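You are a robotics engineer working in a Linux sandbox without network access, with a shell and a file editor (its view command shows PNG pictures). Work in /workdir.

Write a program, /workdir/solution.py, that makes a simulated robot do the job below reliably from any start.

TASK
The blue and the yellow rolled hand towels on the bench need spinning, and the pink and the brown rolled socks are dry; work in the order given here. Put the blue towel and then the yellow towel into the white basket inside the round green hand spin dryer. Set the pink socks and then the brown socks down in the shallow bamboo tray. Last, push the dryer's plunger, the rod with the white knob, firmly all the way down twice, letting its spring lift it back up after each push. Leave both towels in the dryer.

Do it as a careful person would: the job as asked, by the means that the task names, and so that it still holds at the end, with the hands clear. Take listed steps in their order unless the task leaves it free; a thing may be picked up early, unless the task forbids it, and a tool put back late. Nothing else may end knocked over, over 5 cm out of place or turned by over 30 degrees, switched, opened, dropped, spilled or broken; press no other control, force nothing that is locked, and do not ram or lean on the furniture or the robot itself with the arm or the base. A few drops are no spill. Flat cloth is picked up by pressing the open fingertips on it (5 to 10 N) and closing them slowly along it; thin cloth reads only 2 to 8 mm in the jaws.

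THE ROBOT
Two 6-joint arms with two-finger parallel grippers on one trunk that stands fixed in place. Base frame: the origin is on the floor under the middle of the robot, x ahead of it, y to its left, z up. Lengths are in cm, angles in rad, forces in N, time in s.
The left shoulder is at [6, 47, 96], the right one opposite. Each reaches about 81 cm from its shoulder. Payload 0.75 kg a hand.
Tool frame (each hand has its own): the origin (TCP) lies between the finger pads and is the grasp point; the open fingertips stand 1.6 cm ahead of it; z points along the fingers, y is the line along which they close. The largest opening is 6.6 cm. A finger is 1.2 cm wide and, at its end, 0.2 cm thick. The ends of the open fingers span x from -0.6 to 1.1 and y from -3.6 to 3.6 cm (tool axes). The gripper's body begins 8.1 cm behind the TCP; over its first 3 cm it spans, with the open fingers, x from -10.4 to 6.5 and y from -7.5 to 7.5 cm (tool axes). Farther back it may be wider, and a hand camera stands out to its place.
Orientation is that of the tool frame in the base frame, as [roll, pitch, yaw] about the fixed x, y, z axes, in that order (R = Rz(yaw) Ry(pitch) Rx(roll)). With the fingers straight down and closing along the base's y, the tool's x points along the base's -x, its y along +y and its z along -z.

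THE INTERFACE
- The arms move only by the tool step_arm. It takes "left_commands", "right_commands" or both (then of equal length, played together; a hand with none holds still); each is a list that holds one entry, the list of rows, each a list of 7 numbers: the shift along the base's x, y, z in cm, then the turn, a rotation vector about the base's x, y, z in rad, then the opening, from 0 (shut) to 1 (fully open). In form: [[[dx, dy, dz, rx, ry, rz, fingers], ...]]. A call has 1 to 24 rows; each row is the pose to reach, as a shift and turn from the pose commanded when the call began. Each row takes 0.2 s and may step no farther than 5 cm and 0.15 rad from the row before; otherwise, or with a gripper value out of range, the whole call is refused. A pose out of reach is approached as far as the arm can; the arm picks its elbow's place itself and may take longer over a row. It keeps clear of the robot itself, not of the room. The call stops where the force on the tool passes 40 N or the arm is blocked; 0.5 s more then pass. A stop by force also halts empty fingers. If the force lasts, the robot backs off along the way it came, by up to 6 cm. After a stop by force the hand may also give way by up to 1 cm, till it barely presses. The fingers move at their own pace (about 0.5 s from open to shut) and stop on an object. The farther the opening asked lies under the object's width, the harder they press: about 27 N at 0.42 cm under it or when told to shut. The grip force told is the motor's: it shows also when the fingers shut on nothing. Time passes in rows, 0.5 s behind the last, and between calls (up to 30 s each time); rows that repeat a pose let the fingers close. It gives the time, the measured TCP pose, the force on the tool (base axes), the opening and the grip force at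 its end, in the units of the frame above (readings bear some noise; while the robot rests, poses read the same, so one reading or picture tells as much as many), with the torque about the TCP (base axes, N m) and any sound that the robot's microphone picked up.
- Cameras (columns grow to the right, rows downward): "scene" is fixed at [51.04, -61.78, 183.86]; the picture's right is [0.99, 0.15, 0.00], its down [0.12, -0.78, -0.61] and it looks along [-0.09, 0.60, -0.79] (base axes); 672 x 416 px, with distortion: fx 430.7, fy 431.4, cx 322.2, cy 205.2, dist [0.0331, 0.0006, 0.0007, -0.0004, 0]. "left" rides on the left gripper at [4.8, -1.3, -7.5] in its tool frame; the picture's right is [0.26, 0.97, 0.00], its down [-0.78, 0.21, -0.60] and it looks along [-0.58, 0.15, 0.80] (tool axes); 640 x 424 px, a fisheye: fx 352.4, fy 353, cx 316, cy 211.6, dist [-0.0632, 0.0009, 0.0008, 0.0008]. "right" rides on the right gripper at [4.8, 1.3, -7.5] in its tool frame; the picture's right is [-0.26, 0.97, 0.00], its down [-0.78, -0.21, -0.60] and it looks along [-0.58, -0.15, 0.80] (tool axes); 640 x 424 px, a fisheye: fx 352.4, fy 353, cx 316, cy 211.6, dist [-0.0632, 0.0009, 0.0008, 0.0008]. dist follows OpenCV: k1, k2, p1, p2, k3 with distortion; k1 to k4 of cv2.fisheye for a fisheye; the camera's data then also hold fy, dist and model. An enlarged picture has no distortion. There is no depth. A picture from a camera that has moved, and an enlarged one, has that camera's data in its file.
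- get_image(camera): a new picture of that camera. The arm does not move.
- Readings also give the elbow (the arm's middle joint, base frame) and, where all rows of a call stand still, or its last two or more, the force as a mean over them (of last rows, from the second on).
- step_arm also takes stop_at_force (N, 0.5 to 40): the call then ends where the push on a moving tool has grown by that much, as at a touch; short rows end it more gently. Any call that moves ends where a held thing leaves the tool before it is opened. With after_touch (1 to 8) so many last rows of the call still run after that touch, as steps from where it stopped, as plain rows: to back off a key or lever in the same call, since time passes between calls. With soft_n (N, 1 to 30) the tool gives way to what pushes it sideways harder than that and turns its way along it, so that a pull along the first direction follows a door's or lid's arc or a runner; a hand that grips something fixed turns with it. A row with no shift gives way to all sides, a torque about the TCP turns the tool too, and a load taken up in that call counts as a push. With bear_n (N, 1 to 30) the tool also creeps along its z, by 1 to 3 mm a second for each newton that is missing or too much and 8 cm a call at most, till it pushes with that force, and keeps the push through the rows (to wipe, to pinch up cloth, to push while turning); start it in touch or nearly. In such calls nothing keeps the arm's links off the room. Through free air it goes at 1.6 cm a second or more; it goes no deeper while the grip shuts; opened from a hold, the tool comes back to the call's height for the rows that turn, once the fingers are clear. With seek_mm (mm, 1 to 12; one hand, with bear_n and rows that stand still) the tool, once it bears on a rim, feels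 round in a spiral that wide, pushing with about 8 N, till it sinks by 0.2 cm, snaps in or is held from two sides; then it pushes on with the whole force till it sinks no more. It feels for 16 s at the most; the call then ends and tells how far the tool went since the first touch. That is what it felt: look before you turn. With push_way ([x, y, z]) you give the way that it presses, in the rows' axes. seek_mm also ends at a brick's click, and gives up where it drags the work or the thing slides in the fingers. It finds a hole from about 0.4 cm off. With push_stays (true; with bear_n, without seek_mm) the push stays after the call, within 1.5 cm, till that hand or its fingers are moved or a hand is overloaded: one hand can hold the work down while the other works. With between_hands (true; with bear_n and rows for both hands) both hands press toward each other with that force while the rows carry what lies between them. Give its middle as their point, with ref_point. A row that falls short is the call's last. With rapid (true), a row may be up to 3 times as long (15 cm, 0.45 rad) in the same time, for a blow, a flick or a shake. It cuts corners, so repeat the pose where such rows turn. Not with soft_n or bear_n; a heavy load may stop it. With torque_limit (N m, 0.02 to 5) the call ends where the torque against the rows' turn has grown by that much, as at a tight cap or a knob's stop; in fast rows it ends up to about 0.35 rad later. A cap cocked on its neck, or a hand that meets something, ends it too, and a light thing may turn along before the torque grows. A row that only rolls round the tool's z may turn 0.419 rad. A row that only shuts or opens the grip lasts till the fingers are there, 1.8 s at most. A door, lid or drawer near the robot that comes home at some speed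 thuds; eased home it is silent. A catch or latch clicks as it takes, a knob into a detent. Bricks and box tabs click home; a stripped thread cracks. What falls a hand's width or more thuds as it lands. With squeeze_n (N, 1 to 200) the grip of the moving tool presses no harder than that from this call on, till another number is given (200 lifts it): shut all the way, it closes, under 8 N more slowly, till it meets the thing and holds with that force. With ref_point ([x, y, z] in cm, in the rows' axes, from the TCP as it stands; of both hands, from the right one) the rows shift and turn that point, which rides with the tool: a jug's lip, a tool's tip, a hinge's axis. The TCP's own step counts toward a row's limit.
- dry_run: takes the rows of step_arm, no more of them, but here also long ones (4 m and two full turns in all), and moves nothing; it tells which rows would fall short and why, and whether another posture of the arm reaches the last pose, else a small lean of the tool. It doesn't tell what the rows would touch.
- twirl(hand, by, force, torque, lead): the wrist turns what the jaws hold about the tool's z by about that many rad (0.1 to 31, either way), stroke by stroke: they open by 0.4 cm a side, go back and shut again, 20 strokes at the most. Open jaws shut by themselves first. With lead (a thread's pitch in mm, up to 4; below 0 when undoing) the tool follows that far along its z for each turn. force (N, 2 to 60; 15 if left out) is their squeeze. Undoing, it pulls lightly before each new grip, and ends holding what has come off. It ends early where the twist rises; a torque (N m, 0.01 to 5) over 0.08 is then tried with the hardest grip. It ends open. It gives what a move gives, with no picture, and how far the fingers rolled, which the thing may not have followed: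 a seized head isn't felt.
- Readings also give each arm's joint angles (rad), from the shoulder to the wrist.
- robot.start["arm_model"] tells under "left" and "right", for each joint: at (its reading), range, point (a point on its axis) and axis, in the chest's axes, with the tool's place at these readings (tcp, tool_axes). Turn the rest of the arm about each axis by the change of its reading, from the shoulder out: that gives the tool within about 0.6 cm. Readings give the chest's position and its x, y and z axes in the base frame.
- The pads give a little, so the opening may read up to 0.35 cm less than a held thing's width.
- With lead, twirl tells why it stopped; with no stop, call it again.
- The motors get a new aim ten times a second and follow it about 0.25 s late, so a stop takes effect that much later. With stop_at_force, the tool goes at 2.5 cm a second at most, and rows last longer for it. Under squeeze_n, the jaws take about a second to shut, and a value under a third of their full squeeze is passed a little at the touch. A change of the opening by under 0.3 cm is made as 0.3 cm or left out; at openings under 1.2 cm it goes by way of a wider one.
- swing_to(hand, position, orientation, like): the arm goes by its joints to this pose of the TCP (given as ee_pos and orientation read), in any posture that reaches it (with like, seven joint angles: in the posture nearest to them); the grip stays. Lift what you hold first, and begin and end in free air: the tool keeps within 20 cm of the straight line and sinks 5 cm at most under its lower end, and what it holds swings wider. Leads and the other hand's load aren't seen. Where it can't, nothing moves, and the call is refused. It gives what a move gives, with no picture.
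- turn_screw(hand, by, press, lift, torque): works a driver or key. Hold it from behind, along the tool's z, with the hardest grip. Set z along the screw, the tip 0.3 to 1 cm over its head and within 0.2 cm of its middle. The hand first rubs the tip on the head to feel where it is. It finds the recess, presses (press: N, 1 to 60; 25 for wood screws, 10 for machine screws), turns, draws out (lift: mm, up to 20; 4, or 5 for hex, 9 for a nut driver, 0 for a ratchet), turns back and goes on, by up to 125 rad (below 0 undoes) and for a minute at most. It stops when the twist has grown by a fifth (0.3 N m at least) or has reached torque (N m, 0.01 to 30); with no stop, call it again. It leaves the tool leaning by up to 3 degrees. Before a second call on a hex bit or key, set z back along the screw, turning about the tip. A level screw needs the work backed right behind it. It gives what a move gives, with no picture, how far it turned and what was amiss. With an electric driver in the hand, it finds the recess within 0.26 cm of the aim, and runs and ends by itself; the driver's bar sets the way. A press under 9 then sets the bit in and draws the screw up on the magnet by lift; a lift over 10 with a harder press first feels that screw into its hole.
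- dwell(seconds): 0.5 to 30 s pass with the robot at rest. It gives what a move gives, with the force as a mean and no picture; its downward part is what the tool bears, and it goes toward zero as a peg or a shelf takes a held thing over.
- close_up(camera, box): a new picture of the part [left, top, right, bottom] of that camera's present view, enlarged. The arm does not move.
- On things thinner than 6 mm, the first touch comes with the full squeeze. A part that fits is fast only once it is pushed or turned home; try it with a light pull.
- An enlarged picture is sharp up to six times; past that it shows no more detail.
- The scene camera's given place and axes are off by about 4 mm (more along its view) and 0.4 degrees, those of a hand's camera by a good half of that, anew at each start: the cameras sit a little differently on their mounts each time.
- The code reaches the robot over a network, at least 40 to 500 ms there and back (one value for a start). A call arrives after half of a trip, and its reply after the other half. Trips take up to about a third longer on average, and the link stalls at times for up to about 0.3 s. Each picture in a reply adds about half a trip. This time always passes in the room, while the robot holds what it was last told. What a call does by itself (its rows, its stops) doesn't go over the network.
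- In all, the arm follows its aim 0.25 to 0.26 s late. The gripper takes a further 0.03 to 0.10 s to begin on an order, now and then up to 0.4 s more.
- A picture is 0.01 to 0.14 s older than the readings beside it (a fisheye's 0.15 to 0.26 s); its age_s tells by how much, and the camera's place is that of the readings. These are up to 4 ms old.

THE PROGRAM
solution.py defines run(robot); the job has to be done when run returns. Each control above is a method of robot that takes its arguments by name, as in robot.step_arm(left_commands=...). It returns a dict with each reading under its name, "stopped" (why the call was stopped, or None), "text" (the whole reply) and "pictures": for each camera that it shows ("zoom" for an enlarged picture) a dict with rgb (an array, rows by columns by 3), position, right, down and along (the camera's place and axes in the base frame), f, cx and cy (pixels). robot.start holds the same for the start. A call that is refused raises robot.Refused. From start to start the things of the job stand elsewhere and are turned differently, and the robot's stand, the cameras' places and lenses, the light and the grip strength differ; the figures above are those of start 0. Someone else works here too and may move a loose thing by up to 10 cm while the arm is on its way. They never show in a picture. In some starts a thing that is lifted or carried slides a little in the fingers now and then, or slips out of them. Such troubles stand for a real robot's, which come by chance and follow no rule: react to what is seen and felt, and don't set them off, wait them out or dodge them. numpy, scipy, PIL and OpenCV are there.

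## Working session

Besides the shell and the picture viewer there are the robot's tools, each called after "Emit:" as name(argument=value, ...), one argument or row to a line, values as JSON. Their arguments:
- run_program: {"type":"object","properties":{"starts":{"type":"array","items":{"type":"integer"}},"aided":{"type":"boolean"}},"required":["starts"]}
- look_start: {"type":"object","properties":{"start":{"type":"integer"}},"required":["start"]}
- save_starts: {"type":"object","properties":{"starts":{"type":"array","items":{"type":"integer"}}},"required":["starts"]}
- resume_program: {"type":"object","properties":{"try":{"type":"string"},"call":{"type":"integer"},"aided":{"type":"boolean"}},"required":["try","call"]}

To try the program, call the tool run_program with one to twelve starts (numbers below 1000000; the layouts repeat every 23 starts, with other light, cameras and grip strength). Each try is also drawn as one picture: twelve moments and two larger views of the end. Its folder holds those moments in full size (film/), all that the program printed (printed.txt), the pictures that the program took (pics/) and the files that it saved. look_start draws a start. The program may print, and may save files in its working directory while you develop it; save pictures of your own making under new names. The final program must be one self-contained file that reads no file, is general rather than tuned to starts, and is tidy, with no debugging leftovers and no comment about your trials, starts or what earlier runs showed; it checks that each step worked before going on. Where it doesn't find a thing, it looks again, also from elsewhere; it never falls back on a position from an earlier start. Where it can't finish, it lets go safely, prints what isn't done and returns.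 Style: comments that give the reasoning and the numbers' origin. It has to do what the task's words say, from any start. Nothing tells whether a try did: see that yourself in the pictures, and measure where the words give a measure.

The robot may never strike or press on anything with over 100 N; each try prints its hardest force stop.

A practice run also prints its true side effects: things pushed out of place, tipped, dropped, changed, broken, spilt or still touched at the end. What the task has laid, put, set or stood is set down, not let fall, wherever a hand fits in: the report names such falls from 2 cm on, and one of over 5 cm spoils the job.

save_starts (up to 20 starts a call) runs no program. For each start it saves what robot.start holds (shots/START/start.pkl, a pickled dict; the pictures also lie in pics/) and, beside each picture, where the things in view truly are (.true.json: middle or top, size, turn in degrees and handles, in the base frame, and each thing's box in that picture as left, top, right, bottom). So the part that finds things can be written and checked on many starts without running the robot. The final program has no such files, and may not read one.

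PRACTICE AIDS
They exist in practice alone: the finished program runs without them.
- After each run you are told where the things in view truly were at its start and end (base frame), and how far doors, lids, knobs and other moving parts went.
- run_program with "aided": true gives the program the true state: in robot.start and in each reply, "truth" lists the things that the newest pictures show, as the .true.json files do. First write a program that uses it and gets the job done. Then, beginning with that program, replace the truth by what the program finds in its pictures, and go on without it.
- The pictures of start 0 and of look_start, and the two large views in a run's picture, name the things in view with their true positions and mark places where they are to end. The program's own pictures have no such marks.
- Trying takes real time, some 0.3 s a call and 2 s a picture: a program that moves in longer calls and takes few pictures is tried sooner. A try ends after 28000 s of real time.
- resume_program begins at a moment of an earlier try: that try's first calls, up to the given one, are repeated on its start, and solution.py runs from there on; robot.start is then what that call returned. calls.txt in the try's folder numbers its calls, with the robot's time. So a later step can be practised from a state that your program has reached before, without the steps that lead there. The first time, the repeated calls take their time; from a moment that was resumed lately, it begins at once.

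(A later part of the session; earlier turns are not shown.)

```bash
cd /workdir/dev; cat src/50_arm.py; cat src/60_job.py | head -250
```

```text
# ---------------------------------------------------------------- moving

class Setback(Exception):
    """A step didn't work out; the job looks again and tries anew."""


class Link:
    """The robot and its latest readings."""

    def __init__(self, robot):
        self.robot, self.readings = robot, robot.start

    def call(self, control, **arguments):
        try:
            reply = getattr(self.robot, control)(**arguments)
        except self.robot.Refused as refusal:
            raise Setback(f"{control} was refused: {refusal}") from None
        if "left_width" in reply:
            self.readings = reply
        return reply


# By how much each joint stays behind its command in the way that it moves; fitted to readings in free air.
FRICTION_LAG = np.array([0.0033, 0.018, 0.0075, 0.005, 0.0055, 0.003])
SQUEEZE = 18.0          # holds a roll of 40 g many times over, and leaves it round enough to lie as it is laid


def sag(side, joints):
    """What the command needs on top of the joint angles to carry the arm's weight; from the same fit."""
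    reach = np.linalg.norm((forward(side, joints)[2] - SHOULDER[side])[:2])
    return np.array([0, -0.0005 * reach, -0.0056, 0, 0, 0])


class Arm:
    """One arm. Poses are true ones: `shift` and `twist`, found with its camera, lead there from the readings."""

    def __init__(self, link, side):
        self.link, self.side = link, side
        self.shift, self.twist = np.zeros(3), np.eye(3)
        self.home = self.joints
        self.aim = self.home + sag(side, self.home)
        self.way = np.zeros(6)                  # for each joint, -1 to 1: the way that it last moved
        self.opening = self.width
        self.colour = self.hold = None          # the roll in the fingers
        self.corrections = []                   # joints, shift and twist from earlier looks
        # The straighter the elbow, the larger a force the joints' friction reads as: 30 N at this angle.
        self.easy_bend = 0.92

    @property
    def joints(self):
        # The third reading belongs to no joint, and the left arm counts its rolling joints the other way.
        mirror = -1 if self.side == "left" else 1
        return np.delete(self.link.readings[f"{self.side}_joint angles"], 2) * [mirror, 1, 1, mirror, 1, mirror]

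    @property
    def width(self):
        return self.link.readings[f"{self.side}_width"]

    @property
    def force(self):
        return np.linalg.norm(self.link.readings[f"{self.side}_wrist_force"])

    @property
    def pose(self):
        position, axes, _, _ = forward(self.side, self.joints)
        return position + self.shift, self.twist @ axes

    @property
    def at_home(self):
        return np.abs(self.joints - self.home).max() < 0.1

    def body(self):
        return Body(self, self.width, self.hold.load(self.colour) if self.colour else None)

    def recall_correction(self):
        """The readings' error depends on the posture, so the looks from like postures tell most about it."""
        joints, shifts, twists = zip(*self.corrections)
        weights = (0.2 + ((np.array(joints) - self.joints)[:, :5] ** 2).sum(1)) ** -2
        self.shift = np.average(shifts, 0, weights)
        self.twist = Rotation.from_matrix(twists).mean(weights).as_matrix()

    def send(self, aims, **options):
        """Command these joint angles, one in each row."""
        for rows in np.array_split(aims, -(-len(aims) // 23)):
            start, start_axes, _, _ = forward(self.side, self.aim)
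            positions, axes, _, _ = forward(self.side, rows)
            commands = np.column_stack([positions - start, turn_between(start_axes, axes),
                                        np.full(len(rows), min(self.opening / OPENING, 1.0))])
            stopped = self.link.call("step_arm", **{f"{self.side}_commands": [commands.tolist()]}, **options)["stopped"]
            self.aim = self.joints if stopped else rows[-1]
            if stopped:
                if self.joints[2] < self.easy_bend:
                    self.easy_bend = min(self.easy_bend + 0.1, 1.2)
                raise Setback(stopped)

    def follow(self, path, pace):
        """Go along finely spaced joint angles at `pace` cm a row, aiming ahead by what the soft joints lag."""
        unexplained = self.aim - self.joints - sag(self.side, self.joints) - FRICTION_LAG * self.way
        aims = [self.aim]
        for before, joints in zip(path, path[1:]):
            self.way = np.clip(self.way + (joints - before) / 0.003, -1, 1)
            # What the lag had beyond its model is taken to hold nearby only.
            fading = np.exp(-((joints - path[0]) ** 2).sum())
            aims.append(joints + sag(self.side, joints) + FRICTION_LAG * self.way + fading * unexplained)
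        aims = np.clip(aims, JOINT_LOW - 0.1, JOINT_HIGH + [0.1, 0.05, 0.1, 0.1, 0.07, 0.1])
        positions, axes, _, _ = forward(self.side, aims)
        rows = np.append(0, np.cumsum(np.maximum(np.linalg.norm(np.diff(positions, axis=0), axis=1) / pace,
                                                 np.linalg.norm(turn_between(axes[:-1], axes[1:]), axis=1) / 0.13)))
        marks = np.linspace(0, rows[-1], int(rows[-1]) + 2)[1:]
        self.send(np.column_stack([np.interp(marks, rows, angles) for angles in aims.T]))

    def travel(self, goal, obstacles, pace=3.5):
        """Go to these joint angles round what is in the way."""
        path, overlap = plan_route(self.body(), self.joints, goal, obstacles)
        if overlap > 0.8:
            raise Setback(f"the {self.side} arm has no free way")
        self.follow(path, pace)

    def joints_at(self, pose):
        joints, excess = self.body().joints_for(*pose)
        if excess.max() > 2:
            raise Setback(f"the {self.side} arm can't reach there")
        return np.clip(joints, JOINT_LOW, JOINT_HIGH)

    def travel_to(self, pose, obstacles, pace=3.5):
        self.travel(self.joints_at(pose), obstacles, pace)

    def move_to(self, pose, pace=1.5):
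        """Go straight to a pose nearby."""
        (start, start_axes), (position, axes) = self.pose, pose
        t = np.linspace(0, 1, 12)[:, None]
        path = self.joints_at((start + t * (position - start), turn(t * turn_between(start_axes, axes)) @ start_axes))
        path[0] = self.joints
        self.follow(path, pace)

    def settle_at(self, pose, within):
        """Go straight there, and make up for what the joints' friction has left."""
        for _ in range(3):
            self.move_to(pose, 1.2)
            if np.linalg.norm(self.pose[0] - pose[0]) < within:
                return True
        return False

    def press_down(self, distance, pace):
        """Lower the command evenly, whatever the hand meets."""
        position, axes, _, _ = forward(self.side, self.aim)
        drops = np.linspace(0, distance, int(np.ceil(distance / pace)) + 1)[1:, None]
        self.send(inverse(self.side, position - UP * drops, axes)[0])

    def set_fingers(self, opening):
        self.opening = opening
        self.send(self.aim[None], squeeze_n=SQUEEZE)


# ---------------------------------------------------------------- what is known about the bench

TOWELS, SOCKS = ("blue", "yellow"), ("pink", "brown")
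# How far a hand may truly be from where it is thought to be. At first this includes
# the scene camera's error, since all places are kept in that camera's terms.
Doubt = namedtuple("Doubt", "shift turn")
FIRST_DOUBT, NEW_POSTURE_DOUBT, SAME_POSTURE_DOUBT = Doubt(1.5, 0.06), Doubt(0.6, 0.04), Doubt(0.3, 0.015)
HOLDING_DOUBT = Doubt(0.5, 0.02)        # a held roll leaves too little of the picture for a large correction
BEARINGS = np.radians(np.arange(360.0))
# Evidence for the tray: it scores 5 to 8 in full view; one of its sides and some grain score about 3 at most.
TRAY_FOUND, TRAY_CONFIRMED = 4.0, 3.0


def apart(first, second):
    return np.linalg.norm((first - second)[:2])


def well_seen(point, camera):
    """From afar and at a flat angle, a hand's camera can't tell how far off a thing is."""
    distance = np.linalg.norm(point - camera)
    return distance < 20 or distance < min(60, 2.4 * (camera[2] - point[2]))


class Bench:
    """Where the things are, kept up to date from the pictures."""

    def __init__(self, link, arms):
        self.link, self.arms = link, arms
        self.overview = self.tub = self.tray = self.between = None
        self.tones = {camera: [] for camera in ("scene", *SIDES)}
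        self.plunger_votes = np.zeros(len(BEARINGS))
        self.rolls, self.unsure = {}, {"tray", *ROLL_SIZE}

    @property
    def plunger_bearing(self):
        return BEARINGS[self.plunger_votes.argmax()]

    @property
    def plunger_found(self):
        """Whether the best bearing leads all others by as much as one plain view of the housing gives."""
        elsewhere = np.cos(BEARINGS - self.plunger_bearing) < np.cos(0.45)
        return self.plunger_votes.max() > self.plunger_votes[elsewhere].max() + 1

    @property
    def knob_top(self):
        return np.append(self.tub.centre[:2], KNOB_TOP) + PLUNGER_OFFSET * heading(self.plunger_bearing)

    @property
    def tray_middle(self):
        return np.append(self.tray[:2], TRAY_FLOOR)

    @property
    def basket_middle(self):
        return np.append(self.tub.centre[:2], BASKET_FLOOR)

    def loose_colours(self):
        return [colour for colour in ROLL_SIZE if all(arm.colour != colour for arm in self.arms)]

    def obstacles(self, arm=None, without=None, knob=True):
        """What stands in the way; with an arm given, the other arm too unless it is at home."""
        others = [other for other in self.arms if arm not in (None, other) and not other.at_home]
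        spheres = (others[0].body().centres(others[0].joints), others[0].body().radii) if others else None
        # A finger may brush a roll that lies in the basket or the tray, so such a roll counts as thinner.
        rolls = [Cylinder(roll.centre, roll.axis, roll.radius - 0.7 * self.in_place(colour), roll.half)
                 for colour, roll in self.rolls.items() if colour in self.loose_colours() and colour != without]
        return Obstacles(self.tub.centre, self.plunger_bearing, self.tray, rolls, spheres, knob)

    def in_place(self, colour):
        if colour in self.unsure or colour not in self.loose_colours():
            return False
        roll = self.rolls[colour]
        if colour in TOWELS:
            return apart(roll.centre, self.tub.centre) < BASKET_RADIUS + 1
        ends = roll.centre + np.outer([1, -1], roll.half * roll.axis) - self.tray_middle
        return bool((np.abs(ends @ about(2, self.tray[2]))[:, :2] < TRAY_HALF - 0.3).all())

    def site(self, colour):
        """Where this roll belongs."""
        pair, middle, reach = (TOWELS, self.basket_middle, 5.5) if colour in TOWELS else (SOCKS, self.tray_middle, 6.5)
        return SimpleNamespace(middle=middle, reach=reach, empty=not any(map(self.in_place, pair)),
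                               entry=TUB_TOP + 5 if colour in TOWELS else TRAY_TOP + 10)

    def note_free_stretch(self):
        """The bench between tub and tray. It starts 4 cm before the tub's axis, well behind the front edge."""
        middle = np.array([self.tub.centre[0] + 8, (self.tub.centre[1] + self.tray[1]) / 2, BENCH_Z])
        self.between = SimpleNamespace(middle=middle, reach=12, empty=False, entry=BENCH_Z + 11)

    def picture(self, camera, **box):
        reply = self.link.call("close_up" if box else "get_image", camera=camera, **box)
        return Picture(reply["pictures"]["zoom" if box else camera], self.tones[camera])

    def scene_picture(self, middle=None, span=0):
        """A new picture from the fixed camera; enlarged to a square of the bench, if one is given."""
        if middle is None:
            self.overview = self.picture("scene")
            return self.overview
        corners = self.overview.project(middle + span * np.array([[1, 1, 0], [1, -1, 0], [-1, 1, 0], [-1, -1, 0]]))
        box = np.concatenate([corners.min(0), corners.max(0)]).clip(0, np.tile(self.overview.size, 2))
        return self.picture("scene", box=box.round().tolist())

    def hand_picture(self, arm):
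        picture = self.picture(arm.side)
        position, axes, _, _ = forward(arm.side, arm.joints)
        picture.hide_fingers(position, axes, arm.width)
        picture.shift(position, arm.shift, Rotation.from_matrix(arm.twist).as_rotvec())
        return picture

    def note_tub(self, picture):
        tub, share = find_tub(picture)
        if tub is not None and (self.tub is None or (share > 0.4 and apart(tub.centre, self.tub.centre) > 2)):
            self.unsure.update(colour for colour in TOWELS if self.in_place(colour))
            self.tub = tub
            self.doubt_plunger()
            self.note_plunger(picture)

    def doubt_plunger(self):
        """Keep the plunger's bearing as a guess only, which the next good view overrules."""
        self.plunger_votes = 0.2 * np.maximum(self.plunger_votes - self.plunger_votes.max(), -1)

    def note_plunger(self, picture):
        self.plunger_votes += plunger_agreement(picture, self.tub, BEARINGS)

    def note_tray(self, picture, middle=None, span=25):
        """Look for the tray around its last place, or around `middle`; a new place needs the stronger evidence."""
        tray, evidence = find_tray(picture, self.tray if middle is None else middle, span)
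        moved = self.tray is None or apart(tray, self.tray) > 3
        if evidence > (TRAY_FOUND if moved else TRAY_CONFIRMED):
            if moved:
                self.unsure.update([colour for colour in SOCKS if self.in_place(colour)])
            self.tray = tray
            self.unsure.discard("tray")

    def sight_rolls(self, picture):
        """The rolls in a picture. One whose place is sure may have been moved by 10 cm, if it shows clearly."""
        sightings = {}
        for colour in self.loose_colours():
            known = self.rolls.get(colour)
            seen = find_roll(picture, colour, self.tub, known)
            if seen and (colour in self.unsure or apart(seen.roll.centre, known.centre) < (14 if seen.clear else 4.5)):
                sightings[colour] = seen
        return sightings

    def note_rolls(self, picture, sightings, placed):
        """Take over the places measured in a picture, and doubt those that show bare bench."""
        for colour in self.loose_colours():
            known = self.rolls.get(colour)
            if colour in placed:
                if sightings[colour].clear:
                    self.unsure.discard(colour)
                if sightings[colour].clear or colour in self.unsure or apart(placed[colour].centre, known.centre) < 2.5:
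                    self.rolls[colour] = placed[colour]
            elif colour not in sightings and colour not in self.unsure:
                if picture.sample(picture.masks["wood"], known.core()).all():
                    self.unsure.add(colour)

    def glance(self):
        """Check with the scene camera whether someone has moved anything."""
        picture = self.scene_picture((self.basket_middle + self.tray_middle) / 2, 42)
        self.note_tub(picture)
        sightings = self.sight_rolls(picture)
        # A hand's camera measures better, so only what is new is taken from this one.
        self.note_rolls(picture, sightings, {
            colour: seen.roll for colour, seen in sightings.items()
            if colour in self.unsure or apart(seen.roll.centre, self.rolls[colour].centre) > 3})
        return picture

    def look(self, arm, doubt=NEW_POSTURE_DOUBT, target=None):
        """Take a hand's picture, and correct the hand's pose and the rolls' places by it.
        The `target` is a roll that the hand points at, so it is measured from any angle."""
        if not arm.corrections:
            doubt = FIRST_DOUBT
        elif doubt != SAME_POSTURE_DOUBT:
            arm.recall_correction()
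        picture, pivot = self.hand_picture(arm), arm.pose[0]
        sightings = {colour: seen for colour, seen in self.sight_rolls(picture).items()
                     if colour == target or well_seen(seen.roll.centre, picture.origin)}
        marks = {colour: roll for colour, roll in self.rolls.items() if colour not in self.unsure}
        offset, twist, placed = register(picture, pivot, self.tub, marks, sightings, doubt)
        arm.shift, arm.twist = arm.shift + offset, turn(twist) @ arm.twist
        picture.shift(pivot, offset, twist)
        if not arm.colour:
            arm.corrections.append((arm.joints, arm.shift, arm.twist))
            self.note_plunger(picture)
        self.note_rolls(picture, sightings, placed)
        return picture


# ---------------------------------------------------------------- the job

ATTEMPTS = 7
# In cm a row. The basket is geared to about 11 rad/s for each cm/s of the plunger: this gives some 300 turns
# a minute, and from 400 on the towels would climb its wall.
PUSH_PACE = 0.6


class Job:
    def __init__(self, robot):
        self.link = Link(robot)
        self.arms = [Arm(self.link, side) for side in SIDES]
        self.bench = Bench(self.link, self.arms)
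        self.views = []             # what was looked at lately, and along which ray
        self.wariness = {}          # for each arm, a factor on a grasp's cost that grows when one misses
        self.pushes = 0
        # The arm that best lays the present roll in its place, and the cost of passing the roll to it.
        self.taker, self.relay_cost, self.relayed = None, RELAY_COST, np.inf

    def other(self, arm):
        return self.arms[1 - self.arms.index(arm)]

    def holder(self):
        return next((arm for arm in self.arms if arm.colour), None)

    def go_home(self, arm):
        if not arm.at_home:
            arm.travel(arm.home, self.bench.obstacles(arm))

    def travel(self, arm, pose):
        """Bring a hand to a pose, with the other arm out of the way."""
        self.go_home(self.other(arm))
        if not arm.colour:
            arm.opening = OPENING
        arm.travel_to(pose, self.bench.obstacles(arm))

    def inspect(self, target, arm=None):
        """Look at a place from above, with the given arm or the better placed one, from a new direction."""
        tried = [ray for place, ray in self.views if apart(place, target) < 8]
        arm, view = min(((arm, plan_view(arm, target, self.bench.tub, self.bench.obstacles(), tried))
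                         for arm in ([arm] if arm else self.arms)), key=lambda option: option[1].cost)
        self.views.append((target, view.ray))
        self.travel(arm, view.pose)
        return self.bench.look(arm)

    def survey(self):
        """Find the dryer and the tray; if the scene camera doesn't show them, the hands look round."""
        bench, everywhere = self.bench, np.array([50.0, 15.0, BENCH_Z])

        def pictures():
            yield bench.scene_picture()
            yield bench.scene_picture(everywhere, 50)
            # At their home height the hands pass over all that stands on the bench.
            for swing in (0.0, 0.5, 0.9, 0.0):
                for arm in self.arms:
                    inward = np.array([-swing * np.sign(SHOULDER[arm.side][1]), 0, 0, 0, 0, 0])
                    arm.follow(np.linspace(arm.joints, arm.home + inward, 20), 3.5)
                    yield bench.hand_picture(arm)
                yield bench.scene_picture(everywhere, 50)

        for picture in pictures():
            bench.note_tub(picture)
```

```bash
cd /workdir/dev; sed -n 250,600p src/60_job.py
```

```text
            bench.note_tub(picture)
            if "tray" in bench.unsure:
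                bench.note_tray(picture, everywhere, 45)
            if bench.tub is not None and "tray" not in bench.unsure:
                bench.note_plunger(bench.glance())
                bench.note_free_stretch()
                return
        raise Setback("the dryer or the tray is nowhere to be seen")

    def locate_plunger(self):
        """The tub may hide the plunger from the scene camera; then a hand looks at its likeliest place."""
        for _ in range(4):
            if not self.bench.plunger_found:
                self.inspect(self.bench.knob_top)

    def locate_tray(self):
        """Make sure of the tray's place: by the scene camera, else from above, else by a new survey."""
        bench = self.bench
        bench.note_tray(bench.scene_picture(bench.tray_middle, 26))
        for _ in range(2):
            if "tray" in bench.unsure:
                bench.note_tray(self.inspect(bench.tray_middle))
        if "tray" in bench.unsure:
            for arm in self.arms:
                self.go_home(arm)
            self.survey()

    def locate(self, colour):
        """Make sure of a roll's place: by the scene camera, else from above its last place and all over the bench."""
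        bench = self.bench
        bench.glance()
        between = bench.between.middle
        places = [None, None, between, bench.basket_middle, None, bench.tray_middle - [15, 0, 0],
                  between + [15, 0, 0], None, between - [15, 0, 0]]
        for place in places:
            if colour not in bench.unsure:
                return
            if place is not None or colour in bench.rolls:
                self.inspect(bench.rolls[colour].centre if place is None else place)
        if colour in bench.unsure:
            raise Setback(f"the {colour} roll is nowhere to be seen")

    def check_in(self, arm):
        """Before an arm first goes near anything, its camera finds out where the hand truly is. Tells if it just did."""
        if arm.corrections:
            return False
        tub, tray = self.bench.basket_middle, self.bench.tray_middle
        target = tub + UP * 10 if arm.side == "right" else (tub + 2 * tray) / 3 - [8, 0, 0]
        self.inspect(target, arm)
        return True

    def laying_cost(self, arm, colour, hold=Hold(0.0, 0.2, 0.0)):
        """What it would cost this arm to lay the roll down where it belongs."""
        return plan_release(arm, colour, hold, self.bench.site(colour), self.bench.obstacles(without=colour)).cost

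    def choose_grasp(self, colour):
        """The arm and grasp that bring the roll to its place best, if need be by way of a second grasp."""
        roll, obstacles = self.bench.rolls[colour], self.bench.obstacles(without=colour)
        laying = {arm: self.laying_cost(arm, colour) for arm in self.arms}
        self.taker = min(laying, key=laying.get)
        if laying[self.taker] > HOPELESS:
            raise Setback(f"no hand reaches the {colour} roll's place")
        self.relayed = self.relay_cost + laying[self.taker]
        grasps = [(arm, plan_grasp(arm, roll, obstacles, bearing(roll.axis) + flip))
                  for arm in self.arms for flip in (0, np.pi)]
        grasps.sort(key=lambda option: option[1].cost)
        best, least = grasps[0], np.inf
        for arm, grasp in grasps:
            # Of two like grasps, the one that needs less turning of the wrist is quicker.
            total = (self.wariness[arm] * grasp.cost
                     + 0.1 * abs(arm.body().joints_for(*grasp.pose)[0][5] - arm.joints[5]))
            if grasp.cost < HOPELESS and total + laying[self.taker] < least:
                direct = self.laying_cost(arm, colour, grasp.hold) if laying[arm] < self.relayed else np.inf
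                if total + min(direct, self.relayed) < least:
                    best, least = (arm, grasp), total + min(direct, self.relayed)
        return best

    def look_again(self, arm, colour, doubt):
        """Measure a roll that the hand is about to touch; gives how far it is from where it was thought to be."""
        before = self.bench.rolls[colour]
        picture = self.bench.look(arm, doubt, colour)
        roll = self.bench.rolls[colour]
        if roll is before:
            # If no outline fits, the place where it lay has at least to show its colour and no bare bench.
            seen, bare, _, _ = outline_shares(picture, roll, picture.masks[colour])
            if seen < 0.3 or bare > 0.05:
                self.bench.unsure.add(colour)
                raise Setback(f"the {colour} roll is no longer there")
        if apart(roll.centre, before.centre) > 3 or abs(roll.axis @ before.axis) < 0.9:
            raise Setback(f"the {colour} roll lies otherwise than planned")
        # Along its axis, a roll's place is both less well seen and of less matter.
        moved = roll.centre - before.centre
        return np.linalg.norm(moved - 0.6 * (moved @ roll.axis) * roll.axis)

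    def rake(self, colour):
        """Draw a roll nearer that is too far off for a sure grasp; tell whether there was a way."""
        bench = self.bench
        arm, plan = min(((arm, plan_rake(arm, bench.rolls[colour], bench.obstacles(without=colour))) for arm in self.arms),
                        key=lambda option: option[1].cost)
        if plan.cost > HOPELESS:
            return False
        self.check_in(arm)
        self.travel(arm, plan.hover)
        for doubt in (NEW_POSTURE_DOUBT, SAME_POSTURE_DOUBT):
            self.look_again(arm, colour, doubt)
        plan = plan_rake(arm, bench.rolls[colour], bench.obstacles(without=colour), plan.values)
        arm.opening = RAKING_WIDTH
        bench.unsure.add(colour)
        arm.settle_at(plan.above, 0.7)
        arm.settle_at(plan.start, 0.5)
        arm.move_to(plan.end, 1.0)
        arm.move_to((plan.end[0] + UP * 6, plan.end[1]))
        return True

    def pick(self, colour, arm, grasp):
        bench = self.bench
        self.travel(arm, grasp.hover)
        # The hand looks from there and again with its fingertips 1 cm from the roll, until two looks agree.
        for looks in range(5):
            error = self.look_again(arm, colour, SAME_POSTURE_DOUBT if looks else NEW_POSTURE_DOUBT)
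            grasp = plan_grasp(arm, bench.rolls[colour], bench.obstacles(without=colour), grasp.way, grasp.values)
            if grasp.cost > HOPELESS:
                raise Setback(f"the {colour} roll has no room for the fingers")
            if looks and error < 0.6:
                break
            arm.move_to(grasp.poised)
        else:
            raise Setback(f"the {colour} roll doesn't lie still")
        try:
            self.close_on(colour, arm, grasp)
        except Setback:
            self.wariness[arm] *= 3
            raise

    def close_on(self, colour, arm, grasp):
        """Bring the open fingers round the roll, shut them and lift it."""
        if apart(arm.pose[0], grasp.poised[0]) > 0.6:
            arm.move_to(grasp.poised)
        if not arm.settle_at(grasp.pose, 0.5) and np.linalg.norm(arm.pose[0] - grasp.pose[0]) > 1.2:
            raise Setback(f"the fingers don't get round the {colour} roll")
        if np.linalg.norm(grasp.shut[0] - grasp.pose[0]) > 0.4:
            # Sprung lightly against the bench, the lower finger stays there while the upper one comes down.
            arm.move_to(grasp.shut)
        arm.colour, arm.hold = colour, grasp.hold
        arm.set_fingers(0.0)
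        self.check_hold(arm)
        arm.move_to(grasp.hover, 2.0)
        self.check_hold(arm)

    def check_hold(self, arm):
        """Squeezed, a roll keeps a third of its width at least; empty fingers shut all the way."""
        if arm.colour and arm.width < 0.2 * ROLL_SIZE[arm.colour][0]:
            colour, arm.colour = arm.colour, None
            self.bench.rolls[colour] = lying_roll(colour, arm.pose[0], bearing(arm.pose[1][:, 0]))
            self.bench.unsure.add(colour)
            raise Setback(f"the {colour} roll isn't in the fingers")

    def lay_down(self, arm, release):
        """Lower the held roll onto its floor, open there, and rise clear of it."""
        colour = arm.colour
        if release.cost > HOPELESS:
            raise Setback(f"the place for the {colour} roll isn't free")
        arm.travel_to(release.above, self.bench.obstacles(arm), 2.0)
        self.check_hold(arm)
        if not arm.settle_at(release.pose, 0.6) and arm.pose[0][2] > release.pose[0][2] + 1.5:
            raise Setback(f"something is in the {colour} roll's way")
        arm.set_fingers(release_width(colour))
        arm.colour, self.bench.rolls[colour] = None, release.roll
        arm.move_to(release.above)

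    def put_down(self, arm):
        """Lay the held roll where it belongs; where this grasp is too awkward for that, on the bench for a new one."""
        bench, colour = self.bench, arm.colour
        site = bench.site(colour)
        release = plan_release(arm, colour, arm.hold, site, bench.obstacles())
        if release.cost > min(self.relayed, HOPELESS):
            relay = plan_relay(arm, self.taker, colour, arm.hold, bench.between, bench.obstacles())
            if relay.cost < HOPELESS and self.relayed + relay.cost < release.cost:
                self.travel(arm, plan_entry(arm, relay, bench.between.entry, bench.obstacles()))
                self.check_hold(arm)
                bench.glance()
                bench.look(arm, HOLDING_DOUBT)
                self.lay_down(arm, plan_relay(arm, self.taker, colour, arm.hold, bench.between, bench.obstacles(), relay.values))
                self.relay_cost *= 4
                return
        if release.cost > HOPELESS:
            raise Setback(f"the {arm.side} hand can't lay the {colour} roll down")
        self.travel(arm, plan_entry(arm, release, site.entry, bench.obstacles()))
        self.check_hold(arm)
        picture = bench.glance()
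        if colour in SOCKS:
            bench.note_tray(picture)
        bench.look(arm, HOLDING_DOUBT)
        if apart(bench.site(colour).middle, site.middle) > 3:
            raise Setback(f"the {colour} roll's place has been moved")
        self.lay_down(arm, plan_release(arm, colour, arm.hold, bench.site(colour), bench.obstacles(), release.values))
        # The roll counts as put away only once it, and the tray round a sock, have been seen anew.
        bench.unsure.add(colour)
        if colour in TOWELS:
            arm.travel_to(plan_entry(arm, release, site.entry, bench.obstacles()), bench.obstacles(arm), 2.5)
            self.inspect(site.middle, arm)
        else:
            bench.unsure.add("tray")
            bench.note_tray(self.inspect(site.middle, arm))

    def deliver(self, colour):
        """Carry a roll from wherever it is until it is seen in its place."""
        bench = self.bench
        for rounds in range(8):
            if not self.holder():
                if colour in SOCKS and (not bench.in_place(colour) or "tray" in bench.unsure):
                    self.locate_tray()
                self.locate(colour)
                if bench.in_place(colour):
                    return
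                arm, grasp = self.choose_grasp(colour)
                unsafe = grasp.shallow or self.wariness[arm] * grasp.cost > AWKWARD
                if unsafe and rounds < 4 and self.rake(colour):
                    continue
                if grasp.cost > HOPELESS:
                    raise Setback(f"no hand gets round the {colour} roll")
                if self.check_in(arm):
                    arm, grasp = self.choose_grasp(colour)
                self.pick(colour, arm, grasp)
            self.put_down(self.holder())
        raise Setback(f"the {colour} roll doesn't stay in its place")

    def find_knob(self, arm):
        """The knob's top as the hand's camera sees it; it has to be all the way up."""
        picture = self.bench.look(arm)
        line = np.arange(-4, 4.1, 0.25)
        places = self.bench.knob_top + np.stack(np.meshgrid(line, line, 0), -1).reshape(-1, 3)
        scores = knob_agreement(picture, places)
        # From here the raised knob scores over 0.95; 5 cm lower it looks smaller and scores 0.6.
        if scores.max() < 0.7:
            self.bench.doubt_plunger()
            raise Setback("the plunger's knob isn't seen at its rest")
        return peak(places, scores)

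    def push_down(self, arm, spot, axes):
        """One stroke from this spot of the knob's top: down until the plunger's stop halts the hand."""
        touching = drawn_back(spot, axes, FINGERTIP)[0]
        arm.set_fingers(0.0)
        arm.settle_at((touching + UP * 1.2, axes), 0.5)
        depths = [touching[2] - arm.pose[0][2]]
        # The spring holds the soft arm back by 1 to 3 cm, so the first stretch ends well short of the stop.
        step, pace, allowed = PLUNGER_TRAVEL - 1 - depths[0], PUSH_PACE, 36.0
        while len(depths) < 25 and depths[-1] < PLUNGER_TRAVEL + 1.5:
            near_stop = depths[-1] > PLUNGER_TRAVEL - 0.8
            try:
                arm.press_down(step, pace)
            except Setback:
                # A stop by force lets the hand give way, so it is judged by the depth before it.
                if near_stop:
                    return
                allowed -= 4
            depths.append(touching[2] - arm.pose[0][2])
            # Two steps are about 10 N more, which only the stop withstands.
            if near_stop and len(depths) > 2 and depths[-1] - depths[-3] < 0.3:
                return
            step = np.clip(PLUNGER_TRAVEL - 0.6 - depths[-1], 0.5, 1.2)
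            # Driving the basket adds about 2 N for each 0.1 cm a row. With a strong spring and the joints'
            # friction, the full pace would pass the 40 N that end a call.
            pace = np.clip((allowed - arm.force) / 20, 0.08, PUSH_PACE)
        raise Setback("the plunger wasn't pushed to its stop")

    def pump(self):
        bench = self.bench
        bench.note_plunger(bench.glance())
        self.locate_plunger()
        arm, plan = min(((arm, plan_push(arm, bench.knob_top, bench.obstacles(knob=False))) for arm in self.arms),
                        key=lambda option: option[1].cost)
        if plan.cost > HOPELESS:
            raise Setback("no hand reaches the plunger")
        self.check_in(arm)
        self.travel(arm, drawn_back(bench.knob_top + plan.aside + UP * 5, plan.axes, FINGERTIP))
        spot = self.find_knob(arm) + plan.aside
        while self.pushes < 2:
            self.push_down(arm, spot, plan.axes)
            self.pushes += 1
            arm.settle_at(drawn_back(spot + UP * 5, plan.axes, FINGERTIP), 1.5)
            arm.set_fingers(OPENING)
            spot = self.find_knob(arm) + plan.aside

    def recover(self):
        """After a setback: learn whether a held roll is still there, and draw the hands back from what they are near."""
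        holder = self.holder()
        for arm in sorted(self.arms, key=lambda arm: arm is holder):
            try:
                arm.set_fingers(0.0 if arm.colour else max(arm.opening, 5.2))
                self.check_hold(arm)
            except Setback as setback:
                print(setback)
            body = arm.body()
            if self.bench.tub is not None and self.bench.tray is not None and not arm.at_home:
                obstacles = self.bench.obstacles(arm)
                ways_out = [arm.pose, drawn_back(*arm.pose, 5), (arm.pose[0] + UP * 5, arm.pose[1])]
                arm.move_to(min(ways_out, key=lambda pose: body.cost_at(*pose, obstacles, HOVERING_ROOM)))

    def persist(self, step, *arguments):
        """Try a step again until it works; tell whether it did."""
        self.views, self.wariness, self.relay_cost = [], dict.fromkeys(self.arms, 1), RELAY_COST
        for attempt in range(ATTEMPTS):
            try:
                if attempt:
                    self.recover()
                step(*arguments)
                return True
            except Setback as setback:
                print(f"{step.__name__} {' '.join(arguments)}: {setback}")
        return False

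    def withdraw(self):
        """Lay down on the bench whatever is still held, and bring both hands home."""
        bench, arm = self.bench, self.holder()
        if arm:
            self.go_home(self.other(arm))
            self.lay_down(arm, plan_release(arm, arm.colour, arm.hold, bench.between, bench.obstacles()))
        for arm in self.arms:
            self.go_home(arm)

    def work(self):
        """Do the steps in their order, and give the first one that failed."""
        bench = self.bench
        if not self.persist(self.survey):
            return "anything: the dryer or the tray wasn't found"
        self.persist(self.locate_plunger)
        # The second round costs nothing unless a roll has been moved since it was put away.
        for colour in 2 * (*TOWELS, *SOCKS):
            if not bench.in_place(colour) and not self.persist(self.deliver, colour):
                return f"putting the {colour} roll away, and all that follows it"
        if not self.persist(self.pump):
            return f"the plunger's two pushes ({self.pushes} made)"
        self.persist(bench.glance)
        for colour in ROLL_SIZE:
            if not (colour in bench.unsure or bench.in_place(colour) or self.persist(self.deliver, colour)):
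                return f"putting back the {colour} roll, which has left its place"
        return None


def run(robot):
    job = Job(robot)
    undone = job.work()
    if job.bench.tub is not None and job.bench.tray is not None:
        job.persist(job.withdraw)
    print(f"Not done: {undone}." if undone else "Done.")
```

```bash
cd /workdir/dev; cat src/20_find.py; cat build.sh; cat t10.py; cat r.py; ls /workdir; ls /workdir/dev
```

```text
# ---------------------------------------------------------------- finding things

# The part of the bench that the arms can reach: least and greatest x and y.
WORK_AREA = np.array([[18.0, -65.0], [80.0, 60.0]])
HIDERS = ("black", "green", *ROLL_SIZE)       # the colours of what may hide the bench: arms, tub and rolls


def in_work_area(point):
    return bool(((point[:2] > WORK_AREA[0]) & (point[:2] < WORK_AREA[1])).all())


def soften(residuals, scale):
    """Cauchy's loss in the form of a residual: what lies far beyond `scale` hardly pulls any more."""
    return scale * np.sign(residuals) * np.sqrt(np.log1p((residuals / scale) ** 2))


def robust_fit(residuals, guess, scales):
    """Least squares that trusts far-off points less from one scale to the next; gives the values and the cost."""
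    for scale in scales:
        result = least_squares(residuals, guess, args=(scale,), max_nfev=25)
        guess = result.x
    return guess, result.cost


def hiders_of(colour):
    """What may stand in front of a thing and cut its outline short."""
    return ["black"] if colour == "green" else [other for other in HIDERS if other != colour]


def outline_shares(picture, body, mask):
    """Of the body's outline: the share that shows the mask, and the share that shows bare bench.
    Third, the share of the mask that spills over the outline; fourth, the share of wood in a band around it."""
    toward = unit(body.centre - picture.origin)
    first = unit(np.cross(toward, [0.1, 0.7, 0.7]))
    grid = np.linspace(-1.4, 1.4, 44) * np.hypot(body.radius, body.half)
    points = (body.centre + grid[:, None, None] * first + grid[:, None] * np.cross(toward, first)).reshape(-1, 3)
    gaps = body.ray_gap(picture.origin, unit(points - picture.origin))
    inside, around = points[gaps < -0.25], points[(gaps > 1) & (gaps < 3)]
    if not len(inside):
        return 0.0, 1.0, 1.0, 0.0
    pixels = np.argwhere(mask)[:, ::-1]
    spill = body.ray_gap(picture.origin, picture.rays(pixels[::len(pixels) // 300 + 1])) > 0.5
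    wood = picture.masks["wood"]
    shown = picture.sample(~picture.any_of(HIDERS), around)
    return (picture.sample(mask, inside).mean(), picture.sample(wood, inside).mean(), spill.mean(),
            (picture.sample(wood, around).sum() + 1) / (shown.sum() + 1))


def tub_outline(picture, tub, within):
    inside = picture.project(tub.centre + UP * tub.half / 2)
    # Green also shows in specks through the basket's holes.
    patches = sum((mask for mask, _ in picture.blobs("green", 300)), np.zeros_like(picture.masks["green"]))
    rays = picture.outline(patches, hiders_of("green"), inside, 500)
    return rays[np.abs(tub.ray_gap(picture.origin, rays)) < within]


def find_tub(picture):
    """The upright cylinder whose outline best fits a green patch, and the share of that outline that is met."""
    best, best_share = None, 0.25
    for mask, middle in picture.blobs("green", 500)[:4]:
        for height in (TUB_TOP, (TUB_TOP + BENCH_Z) / 2):
            tub = standing_tub(picture.on_level(middle, height))
            for within, scales in ((12, (4, 1.5)), (3, (1, 0.3))):
                rays = tub_outline(picture, tub, within)
                if len(rays) < 30 or not in_work_area(tub.centre):
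                    break
                tub = standing_tub(robust_fit(lambda p, s: soften(standing_tub(p).ray_gap(picture.origin, rays), s),
                                              tub.centre[:2], scales)[0])
            else:
                # The share is counted in sectors around the line of sight.
                met = picture.project(picture.origin + tub_outline(picture, tub, 0.5)) - picture.project(tub.centre)
                share = len(np.unique(np.floor(bearing(met) / np.pi * 18))) / 36
                seen, bare, _, _ = outline_shares(picture, tub, picture.masks["green"])
                if share > best_share and seen > 0.15 and bare < 0.1:
                    best, best_share = tub, share
    return best, best_share


def knob_agreement(picture, tops):
    """For each place of the knob's top, 0 to 1: is there an even white disc with an edge all round?"""
    image = cv2.GaussianBlur(picture.rgb.astype(np.float32), (0, 0), 1.0)
    spokes = heading(np.arange(32) * np.pi / 16)
    # Seen aslant, the far half of the outline is the knob's upper edge and the near half its lower one.
    sight = unit(tops - picture.origin)
    rim = KNOB_RADIUS * spokes + 0.7 * np.clip(4 * sight @ spokes.T, -1, 1)[..., None] * UP
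    middles = tops[:, None] - UP * KNOB_THICKNESS / 2

    def colours(scale):
        return np.stack([picture.sample(image[..., c], middles + scale * rim) for c in range(3)], -1)

    white = picture.sample(picture.masks["white"], middles + 0.75 * rim)
    shown = picture.sample(~picture.masks["black"], middles + 1.2 * rim)
    edge = np.minimum(np.abs(colours(0.85) - colours(1.15)).max(-1) / 30, 1)
    uneven = np.median(np.abs(colours(0.3) - colours(0.55)).max(-1), axis=1)
    return (white * shown * edge).sum(1) / np.maximum(shown.sum(1), 20) / (1 + (uneven / 12) ** 2)


def peak(places, scores, band=0.1):
    """The middle of the plateau at the top of the scores."""
    return np.average(places, axis=0, weights=np.maximum(scores - scores.max() + band, 0))


def plunger_agreement(picture, tub, angles):
    """For each bearing from the tub's axis, -2 to 2: how well knob and housing are seen there.

    The housing's points speak for it where they are green, against it where they show something else,
    and not at all where they are hidden. The knob counts less, since other things are white too.
    """
    feet = np.append(tub.centre[:2], 0) + PLUNGER_OFFSET * heading(angles)
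    block = np.array([[a, b, z] for a in (-2, 0, 2) for b in (-2.5, 0, 2.5) for z in (87, 90, 93, HOUSING_TOP - 1.5)])
    points = (feet[:, None] + block @ np.swapaxes(about(2, angles), 1, 2)).reshape(-1, 3)
    votes = picture.sample(picture.masks["green"] - 2.0 * ~picture.any_of(HIDERS), points)
    # Knob and rod hide the housing from above, and the tub does so from the far side.
    knobs = np.repeat(feet + UP * KNOB_TOP, len(block), axis=0) - picture.origin
    rays = unit(points - picture.origin)
    votes[(tub.ray_gap(picture.origin, rays) < 0.8) | (np.linalg.norm(np.cross(knobs, rays), axis=1) < KNOB_RADIUS + 1)] = 0
    return knob_agreement(picture, feet + UP * KNOB_TOP) ** 2 + votes.reshape(len(angles), -1).mean(1)


def floor_under(picture, pixel, tub):
    """The floor that a roll at this pixel lies on: the basket's if it shows through the tub's mouth."""
    at_rim = picture.on_level(pixel, TUB_TOP)
    inside = picture.origin[2] > TUB_TOP and np.linalg.norm((at_rim - tub.centre)[:2]) < TUB_RADIUS
    return BASKET_FLOOR if inside else BENCH_Z


class Sighting:
    """A roll in one picture: where it lies, the rays through its outline, the share of it in view,
    and how much in the picture speaks against it."""

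    def __init__(self, roll, rays, share, misfit):
        self.roll, self.rays, self.share, self.misfit = roll, rays, share, misfit
        self.clear = share > 0.6        # with less in view, its place along its axis is unsure


def fit_roll(picture, colour, mask, rays, floor, start):
    """The lying roll that best fits an outline, searched from `start` (x, y and bearing)."""
    def residuals(p, scale):
        # The faint pull toward the start only settles what hidden ends leave open.
        gaps = lying_roll(colour, p, p[2], floor).ray_gap(picture.origin, rays)
        return np.append(soften(gaps, scale), 0.03 * (p - start)[:2])

    p, cost = robust_fit(residuals, start, (1.0, 0.2))
    roll = lying_roll(colour, p, p[2], floor)
    seen, bare, spill, wood_around = outline_shares(picture, roll, mask)
    misfit = 1.5 * bare + 2 * spill + 3 * cost / len(rays)
    # Cloths and boxes at the back have like colours, but don't lie on bare wood.
    if floor == BENCH_Z:
        misfit += 4 * max(0.3 - wood_around, 0)
    return Sighting(roll, rays, seen, misfit)


def find_roll(picture, colour, tub, expected=None):
    """The lying roll whose outline best fits a patch of this colour, or None."""
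    best, best_score = None, 0.1
    for mask, middle in picture.blobs(colour, 60):
        floor = floor_under(picture, middle, tub)
        guess = picture.on_level(middle, floor + ROLL_SIZE[colour][0])
        # A roll shows 55 square cm at most; the rest allows for a nearer end and for the lens.
        area = mask.sum() * np.linalg.norm(guess - picture.origin) ** 2 / picture.focal.prod()
        starts = [(*guess[:2], angle) for angle in np.arange(4) * np.pi / 4 if in_work_area(guess) and 5 < area < 110]
        # Seen from close by and end on, it looks larger still, so the expected place is tried regardless.
        if expected is not None and (starts or expected.ray_gap(picture.origin, picture.rays([middle]))[0] < 0):
            starts.insert(0, (*expected.centre[:2], bearing(expected.axis)))
        rays = picture.outline(mask, hiders_of(colour), middle) if starts else []
        if len(rays) < 15:
            continue
        fits = [fit_roll(picture, colour, mask, rays, floor, start) for start in starts]
        # For one patch, what counts most is that nothing contradicts the fit; the first wins a close call.
        seen = min(fits, key=lambda fit: fit.misfit - 0.2 * fit.share - 0.02 * (fit is fits[0]))
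        if seen.share - seen.misfit > best_score:
            best, best_score = seen, seen.share - seen.misfit
    return best


def outline_residuals(body, origin, rays, scale):
    """An outline's misfit in standard deviations: a colour edge is good to about 1.5 pixels,
    and its points err alike, so together they count as twelve."""
    sigma = 0.04 + 0.004 * np.linalg.norm(body.centre - origin)
    return soften(body.ray_gap(origin, rays) / sigma, scale) * np.sqrt(12 / max(len(rays), 40))


def register(picture, pivot, tub, rolls, sightings, doubt):
    """How a hand's camera has to be moved and turned about `pivot` for its picture to fit the known things.

    `doubt` holds the standard deviations of that. The height is left as read, since a picture tells it
    less well than the joints do. The sighted rolls are fitted along with it and returned; one that is
    far from its known place counts as moved and stops serving as a mark.
    """
    names = list(sightings)
    tub_rays = tub_outline(picture, tub, 1.0 + 40 * doubt.turn)

    def placed(p):
        return {name: sightings[name].roll.moved(sightings[name].roll.centre + [x, y, 0],
                                                 about(2, angle) @ sightings[name].roll.axis)
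                for name, (x, y, angle) in zip(names, p[5:].reshape(-1, 3))}

    def residuals(p, scale):
        rotation = turn(p[2:5])
        origin = pivot + [*p[:2], 0] + rotation @ (picture.origin - pivot)
        parts = [p[:2] / doubt.shift, p[2:5] / doubt.turn, 0.02 * p[5:]]
        if len(tub_rays) > 20:
            parts.append(outline_residuals(tub, origin, tub_rays @ rotation.T, scale))
        for name, roll in placed(p).items():
            parts.append(outline_residuals(roll, origin, sightings[name].rays @ rotation.T, scale))
            if name in rolls:
                parts.append(soften((roll.centre - rolls[name].centre)[:2] / 0.5, scale))
                parts.append(soften(np.cross(roll.axis, rolls[name].axis)[2:] / 0.05, scale))
        return np.concatenate(parts)

    p, _ = robust_fit(residuals, np.zeros(5 + 3 * len(names)), (10, 3, 1))
    return np.append(p[:2], 0), p[2:5], placed(p)


def find_tray(picture, middle, span):
    """The tray's x, y and angle within a square of the bench, and the evidence for it (8 at most).

    The tray has the bench's colour, but its rim is a thin bright line between shaded walls. The picture
    is laid flat at the rim's height and a rectangle slid over it. Each half of each side speaks for it
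    if its line stands out more than the bench's grain, against it if less, and not at all if hidden.
    """
    step, grain = 0.2, 0.075
    line = np.arange(-span, span + step / 2, step)
    pixels = picture.project(np.stack(np.meshgrid(line + middle[0], line + middle[1], TRAY_TOP), -1)[:, :, 0])
    grey, wood, clear = (
        cv2.remap(image.astype(np.float32), pixels.astype(np.float32), None, cv2.INTER_LINEAR)
        for image in (np.log(picture.rgb.mean(2) + 10), picture.masks["wood"], ~picture.any_of(HIDERS)))
    clear = cv2.erode(np.floor(clear + 0.01), np.ones((7, 7), np.uint8))
    half = np.round((TRAY_HALF - 0.2) / step).astype(int)

    def best_at(angle):
        warp = cv2.getRotationMatrix2D(((len(line) - 1) / 2,) * 2, np.degrees(angle), 1)
        image, floor, shown = (cv2.warpAffine(flat, warp, flat.shape) for flat in (grey, wood, clear))
        score = 0
        for axis in (0, 1):
            length = half[axis] - 4             # leaves out the rounded corner
            along = (1, length) if axis else (length, 1)
            ridge = np.clip(image - (np.roll(image, 2, axis) + np.roll(image, -2, axis)) / 2, -0.4, 0.4)
            share = cv2.blur(shown, along)
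            contrast = cv2.blur(ridge * shown, along) / np.maximum(share, 0.05)
            # A hand's picture may put a side 0.4 cm off.
            contrast = cv2.dilate(contrast, np.ones((1, 5) if axis else (5, 1), np.uint8))
            evidence = share * np.log(np.clip(contrast / grain, 0.2, np.e))
            score += sum(np.roll(evidence, (side * half[1 - axis], end * length // 2), (axis, 1 - axis))
                         for side in (1, -1) for end in (1, -1))
        score[cv2.blur(floor, tuple(2 * half)) < 0.3] = 0
        score[:half[1]] = score[-half[1]:] = score[:, :half[0]] = score[:, -half[0]:] = 0
        row, column = np.unravel_index(cv2.GaussianBlur(score, (0, 0), 1.5).argmax(), score.shape)
        return score[row, column], angle, middle[:2] + about(2, angle)[:2, :2] @ [line[column], line[row]]

    rough = max((best_at(angle) for angle in np.radians(np.arange(0, 180, 3.0))), key=lambda fit: fit[0])[1]
    scores, angles, places = zip(*(best_at(rough + angle) for angle in np.radians(np.arange(-4, 4.1))))
    return np.append(places[np.argmax(scores)], peak(np.array(angles), np.array(scores), 0.3)), max(scores)
#!/bin/bash
cd /workdir/dev; cat src/*.py > ../solution.py; [ "$1" = dev ] && cat tail.py >> ../solution.py; python3 -c "import ast;ast.parse(open('../solution.py').read())"; wc -l ../solution.py
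# offline planning of the whole job on true places
from load import *
import sys,time
class R:
    class Refused(Exception): pass
def setq(job,arm,q):
    m=-1 if arm.side=='left' else 1
    job.link.readings[f'{arm.side}_joint angles']=np.insert(q*[m,1,1,m,1,m],2,0)
def mg(arm,body,pose,ob,skipload=True):
    q,b=body.joints_for(*pose); g=ob.gaps(body.centres(q),body.radii); k=body.part>0
    return f'(b{b:.1f} r{min(g[0].min(),9):.1f} l{min(g[1].min(),9):.1f} f{min(g[2][k].min(),9):.1f} e{q[2]:.1f})'
def go(job,arm,pose,q=None):
    q=arm.joints_at(pose) if q is None else q; ob=job.bench.obstacles(arm); t=time.time(); path,ov=plan_route(arm.body(),arm.joints,q,ob); b=arm.body()
    g=ob.gaps(b.centres(path),b.radii); setq(job,arm,q); L=np.linalg.norm(np.diff(forward(arm.side,path)[0],axis=0),axis=1).sum()
    k=np.unravel_index(g[0].argmin(),g[0].shape); return f'>[{g[0].min():.1f}@{k[0]}s{k[1]},{g[1].min():.1f} OV{ov:.1f} L{L:.0f}]' if ov>0 or g[0].min()<1.2 or L>80 else '>'
for i in map(int,sys.argv[1:]):
    r=R(); r.start=dict(start(i)); job=Job(r); B=job.bench; T=truth(i)
    B.tub=T['tub']; B.tray=np.array([*T['tray'][:2],np.pi/2]); B.plunger_votes[int(round(np.degrees(bearing(T['knob'].centre-T['tub'].centre))))%360]=1
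    B.rolls={c:T[c] for c in ROLL_SIZE}; B.unsure=set(); B.note_free_stretch()
    for c in ROLL_SIZE:
      job.relay_cost=RELAY_COST; job.wariness=dict.fromkeys(job.arms,1)
      for leg in range(3):
        t0=time.time(); o=f'{i} {c[:2]} '
        try:
            arm,g=job.choose_grasp(c); d=np.degrees(g.values)
            o+=f'{time.time()-t0:.0f}s {arm.side[0]} c{g.cost:.0f} k{d[0]:.0f} l{d[1]:.0f} p{d[4]:.0f} o{g.values[2]:.1f} u{g.values[3]:.1f}'+mg(arm,Body(arm,6.6),g.pose,B.obstacles(without=c))
            oth=job.other(arm)
            if not oth.at_home: o+=go(job,oth,None,oth.home)
            o+=go(job,arm,g.hover); arm.colour,arm.hold=c,g.hold; job.link.readings[arm.side+'_width']=1.5
            s=B.site(c); p=plan_release(arm,c,arm.hold,s,B.obstacles()); kind='put'
            if p.cost>min(job.relayed,HOPELESS):
                rl=plan_relay(arm,job.taker,c,arm.hold,B.between,B.obstacles())
                if rl.cost<HOPELESS and job.relayed+rl.cost<p.cost: kind=f'RELAY({p.cost:.0f})'; p=rl; s=B.between; job.relay_cost*=4
            d=np.degrees(p.values)
            o+=f' |{kind} c{p.cost:.0f} {p.values[0]:.0f},{p.values[1]:.0f} l{d[3]:.0f} p{d[4]:.0f}'+mg(arm,Body(arm,release_width(c)),p.pose,B.obstacles())
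            e=plan_entry(arm,p,s.entry,B.obstacles()); o+=go(job,arm,e)+go(job,arm,p.above)
            B.rolls[c]=p.roll; arm.colour=None; job.link.readings[arm.side+'_width']=release_width(c); o+=go(job,arm,e)
            if kind=='put':
                v=plan_view(arm,s.middle,B.tub,B.obstacles()); o+=f' view c{v.cost:.0f} {np.degrees(np.arccos(-v.ray[2])):.0f}'+go(job,arm,v.pose)
        except Setback as e:
            o+=f' SETBACK {e}'
            for a in job.arms: a.colour=None
            B.rolls.pop(c)
            B.unsure.add(c)
        print(o.replace('  ',' '),flush=True)
        if c in B.unsure or B.in_place(c): break
from rec import *
T0,L,N=rec(sys.argv[1]); a,b=(int(sys.argv[2]),int(sys.argv[3])) if len(sys.argv)>2 else (0,9999)
f=lambda v,d=1:' '.join(f'{x:.{d}f}' for x in v)
for k,e in enumerate(L):
    if not a<=e['n']<=b: continue
    r=e['readings']; s=e.get('state'); o=f"{e['n']} {r['t']:.0f}s {'/'.join(e['stack'][-3:])}"
    nx=L[min(k+1,len(L)-1)]['state']
    if e['control']=='step_arm':
        sd='left' if 'left_commands' in e['args'] else 'right'; i=SIDES.index(sd)
        o+=f" {sd[0]}x{e['args'][sd+'_commands']} at {f(s['arms'][i]['pose'][0])} w{r[sd+'_width']:.1f} F {f(r[sd+'_wrist_force'],0)}"+(' STOP' if e['stopped'] else '')
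    elif e['args'].get('camera') in SIDES:
        i=SIDES.index(e['args']['camera']); A=nx['arms'][i]
        o+=f" {e['args']['camera'][0]} shift {f(A['shift'])} twist {f(np.degrees(Rotation.from_matrix(A['twist']).as_rotvec()))}"
    if e['control']!='step_arm':
        for c,(p,ax) in nx['rolls'].items():
            if c not in s['rolls'] or np.linalg.norm(p-s['rolls'][c][0])>.05 : o+=f" {c[:2]}({f(p[:2])})"
        if nx['unsure']!=s['unsure']: o+=' unsure='+','.join(c[:2] for c in nx['unsure'])
        if nx['tray'] is not None and (s['tray'] is None or (nx['tray']!=s['tray']).any()): o+=f" tray({f(nx['tray'],2)})"
        if nx['tub'] is not None and (s['tub'] is None or (nx['tub']!=s['tub']).any()): o+=f" tub({f(nx['tub'][:2])})"
    print(o)
    for n,name,v in N:
        if n==e['n'] and len(sys.argv)>4: print('     ',name,f"c{v['cost']:.1f}",f(v['values'],2) if 'values' in v else '', 'pos '+f(v['pose'][0]) if 'pose' in v else '')
dev
pics
runs
shots
solution.py
start0
a.png
build.sh
col.py
col2.py
col3.pkl
col3.py
col4.py
col5.py
col5_0.pkl
col5_1.pkl
col6.py
col7.py
col8.py
exp_pump.py
lib0.py
load.py
m.py
m0.png
m1.png
m2.png
m3.png
mont.py
o1.txt
o2.txt
o3.txt
o_new.pkl
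o_newA.pkl
o_newB.pkl
o_old.pkl
o_oldA.pkl
o_oldB.pkl
o_pl0.pkl
o_pl1.pkl
o_tray.pkl
old
old_find_roll.py
ov1.py
p2.py
p3.py
p4.py
r.py
rec.py
show.py
src
src_v1_airhandover
src_v2
src_v3
src_v4
src_v5
t
t1.py
t10.py
t11.py
t12.py
t13.py
t14.py
t15.py
t16.py
t17.py
t18.py
t19.py
t2.py
t20.py
t21.py
t22.py
t23.py
t24.py
t25.py
t26.py
t27.py
t28.py
t29.py
t3.py
t30.py
t31.py
t32.py
t33.py
t34.py
t35.py
t36.py
t37.py
t38.py
t39.py
t4.py
t40.py
t41.py
t5.py
t6.py
t7.py
t8.py
t9.py
tail.py
tds.pkl
tds.py
tr.py
v.py
```

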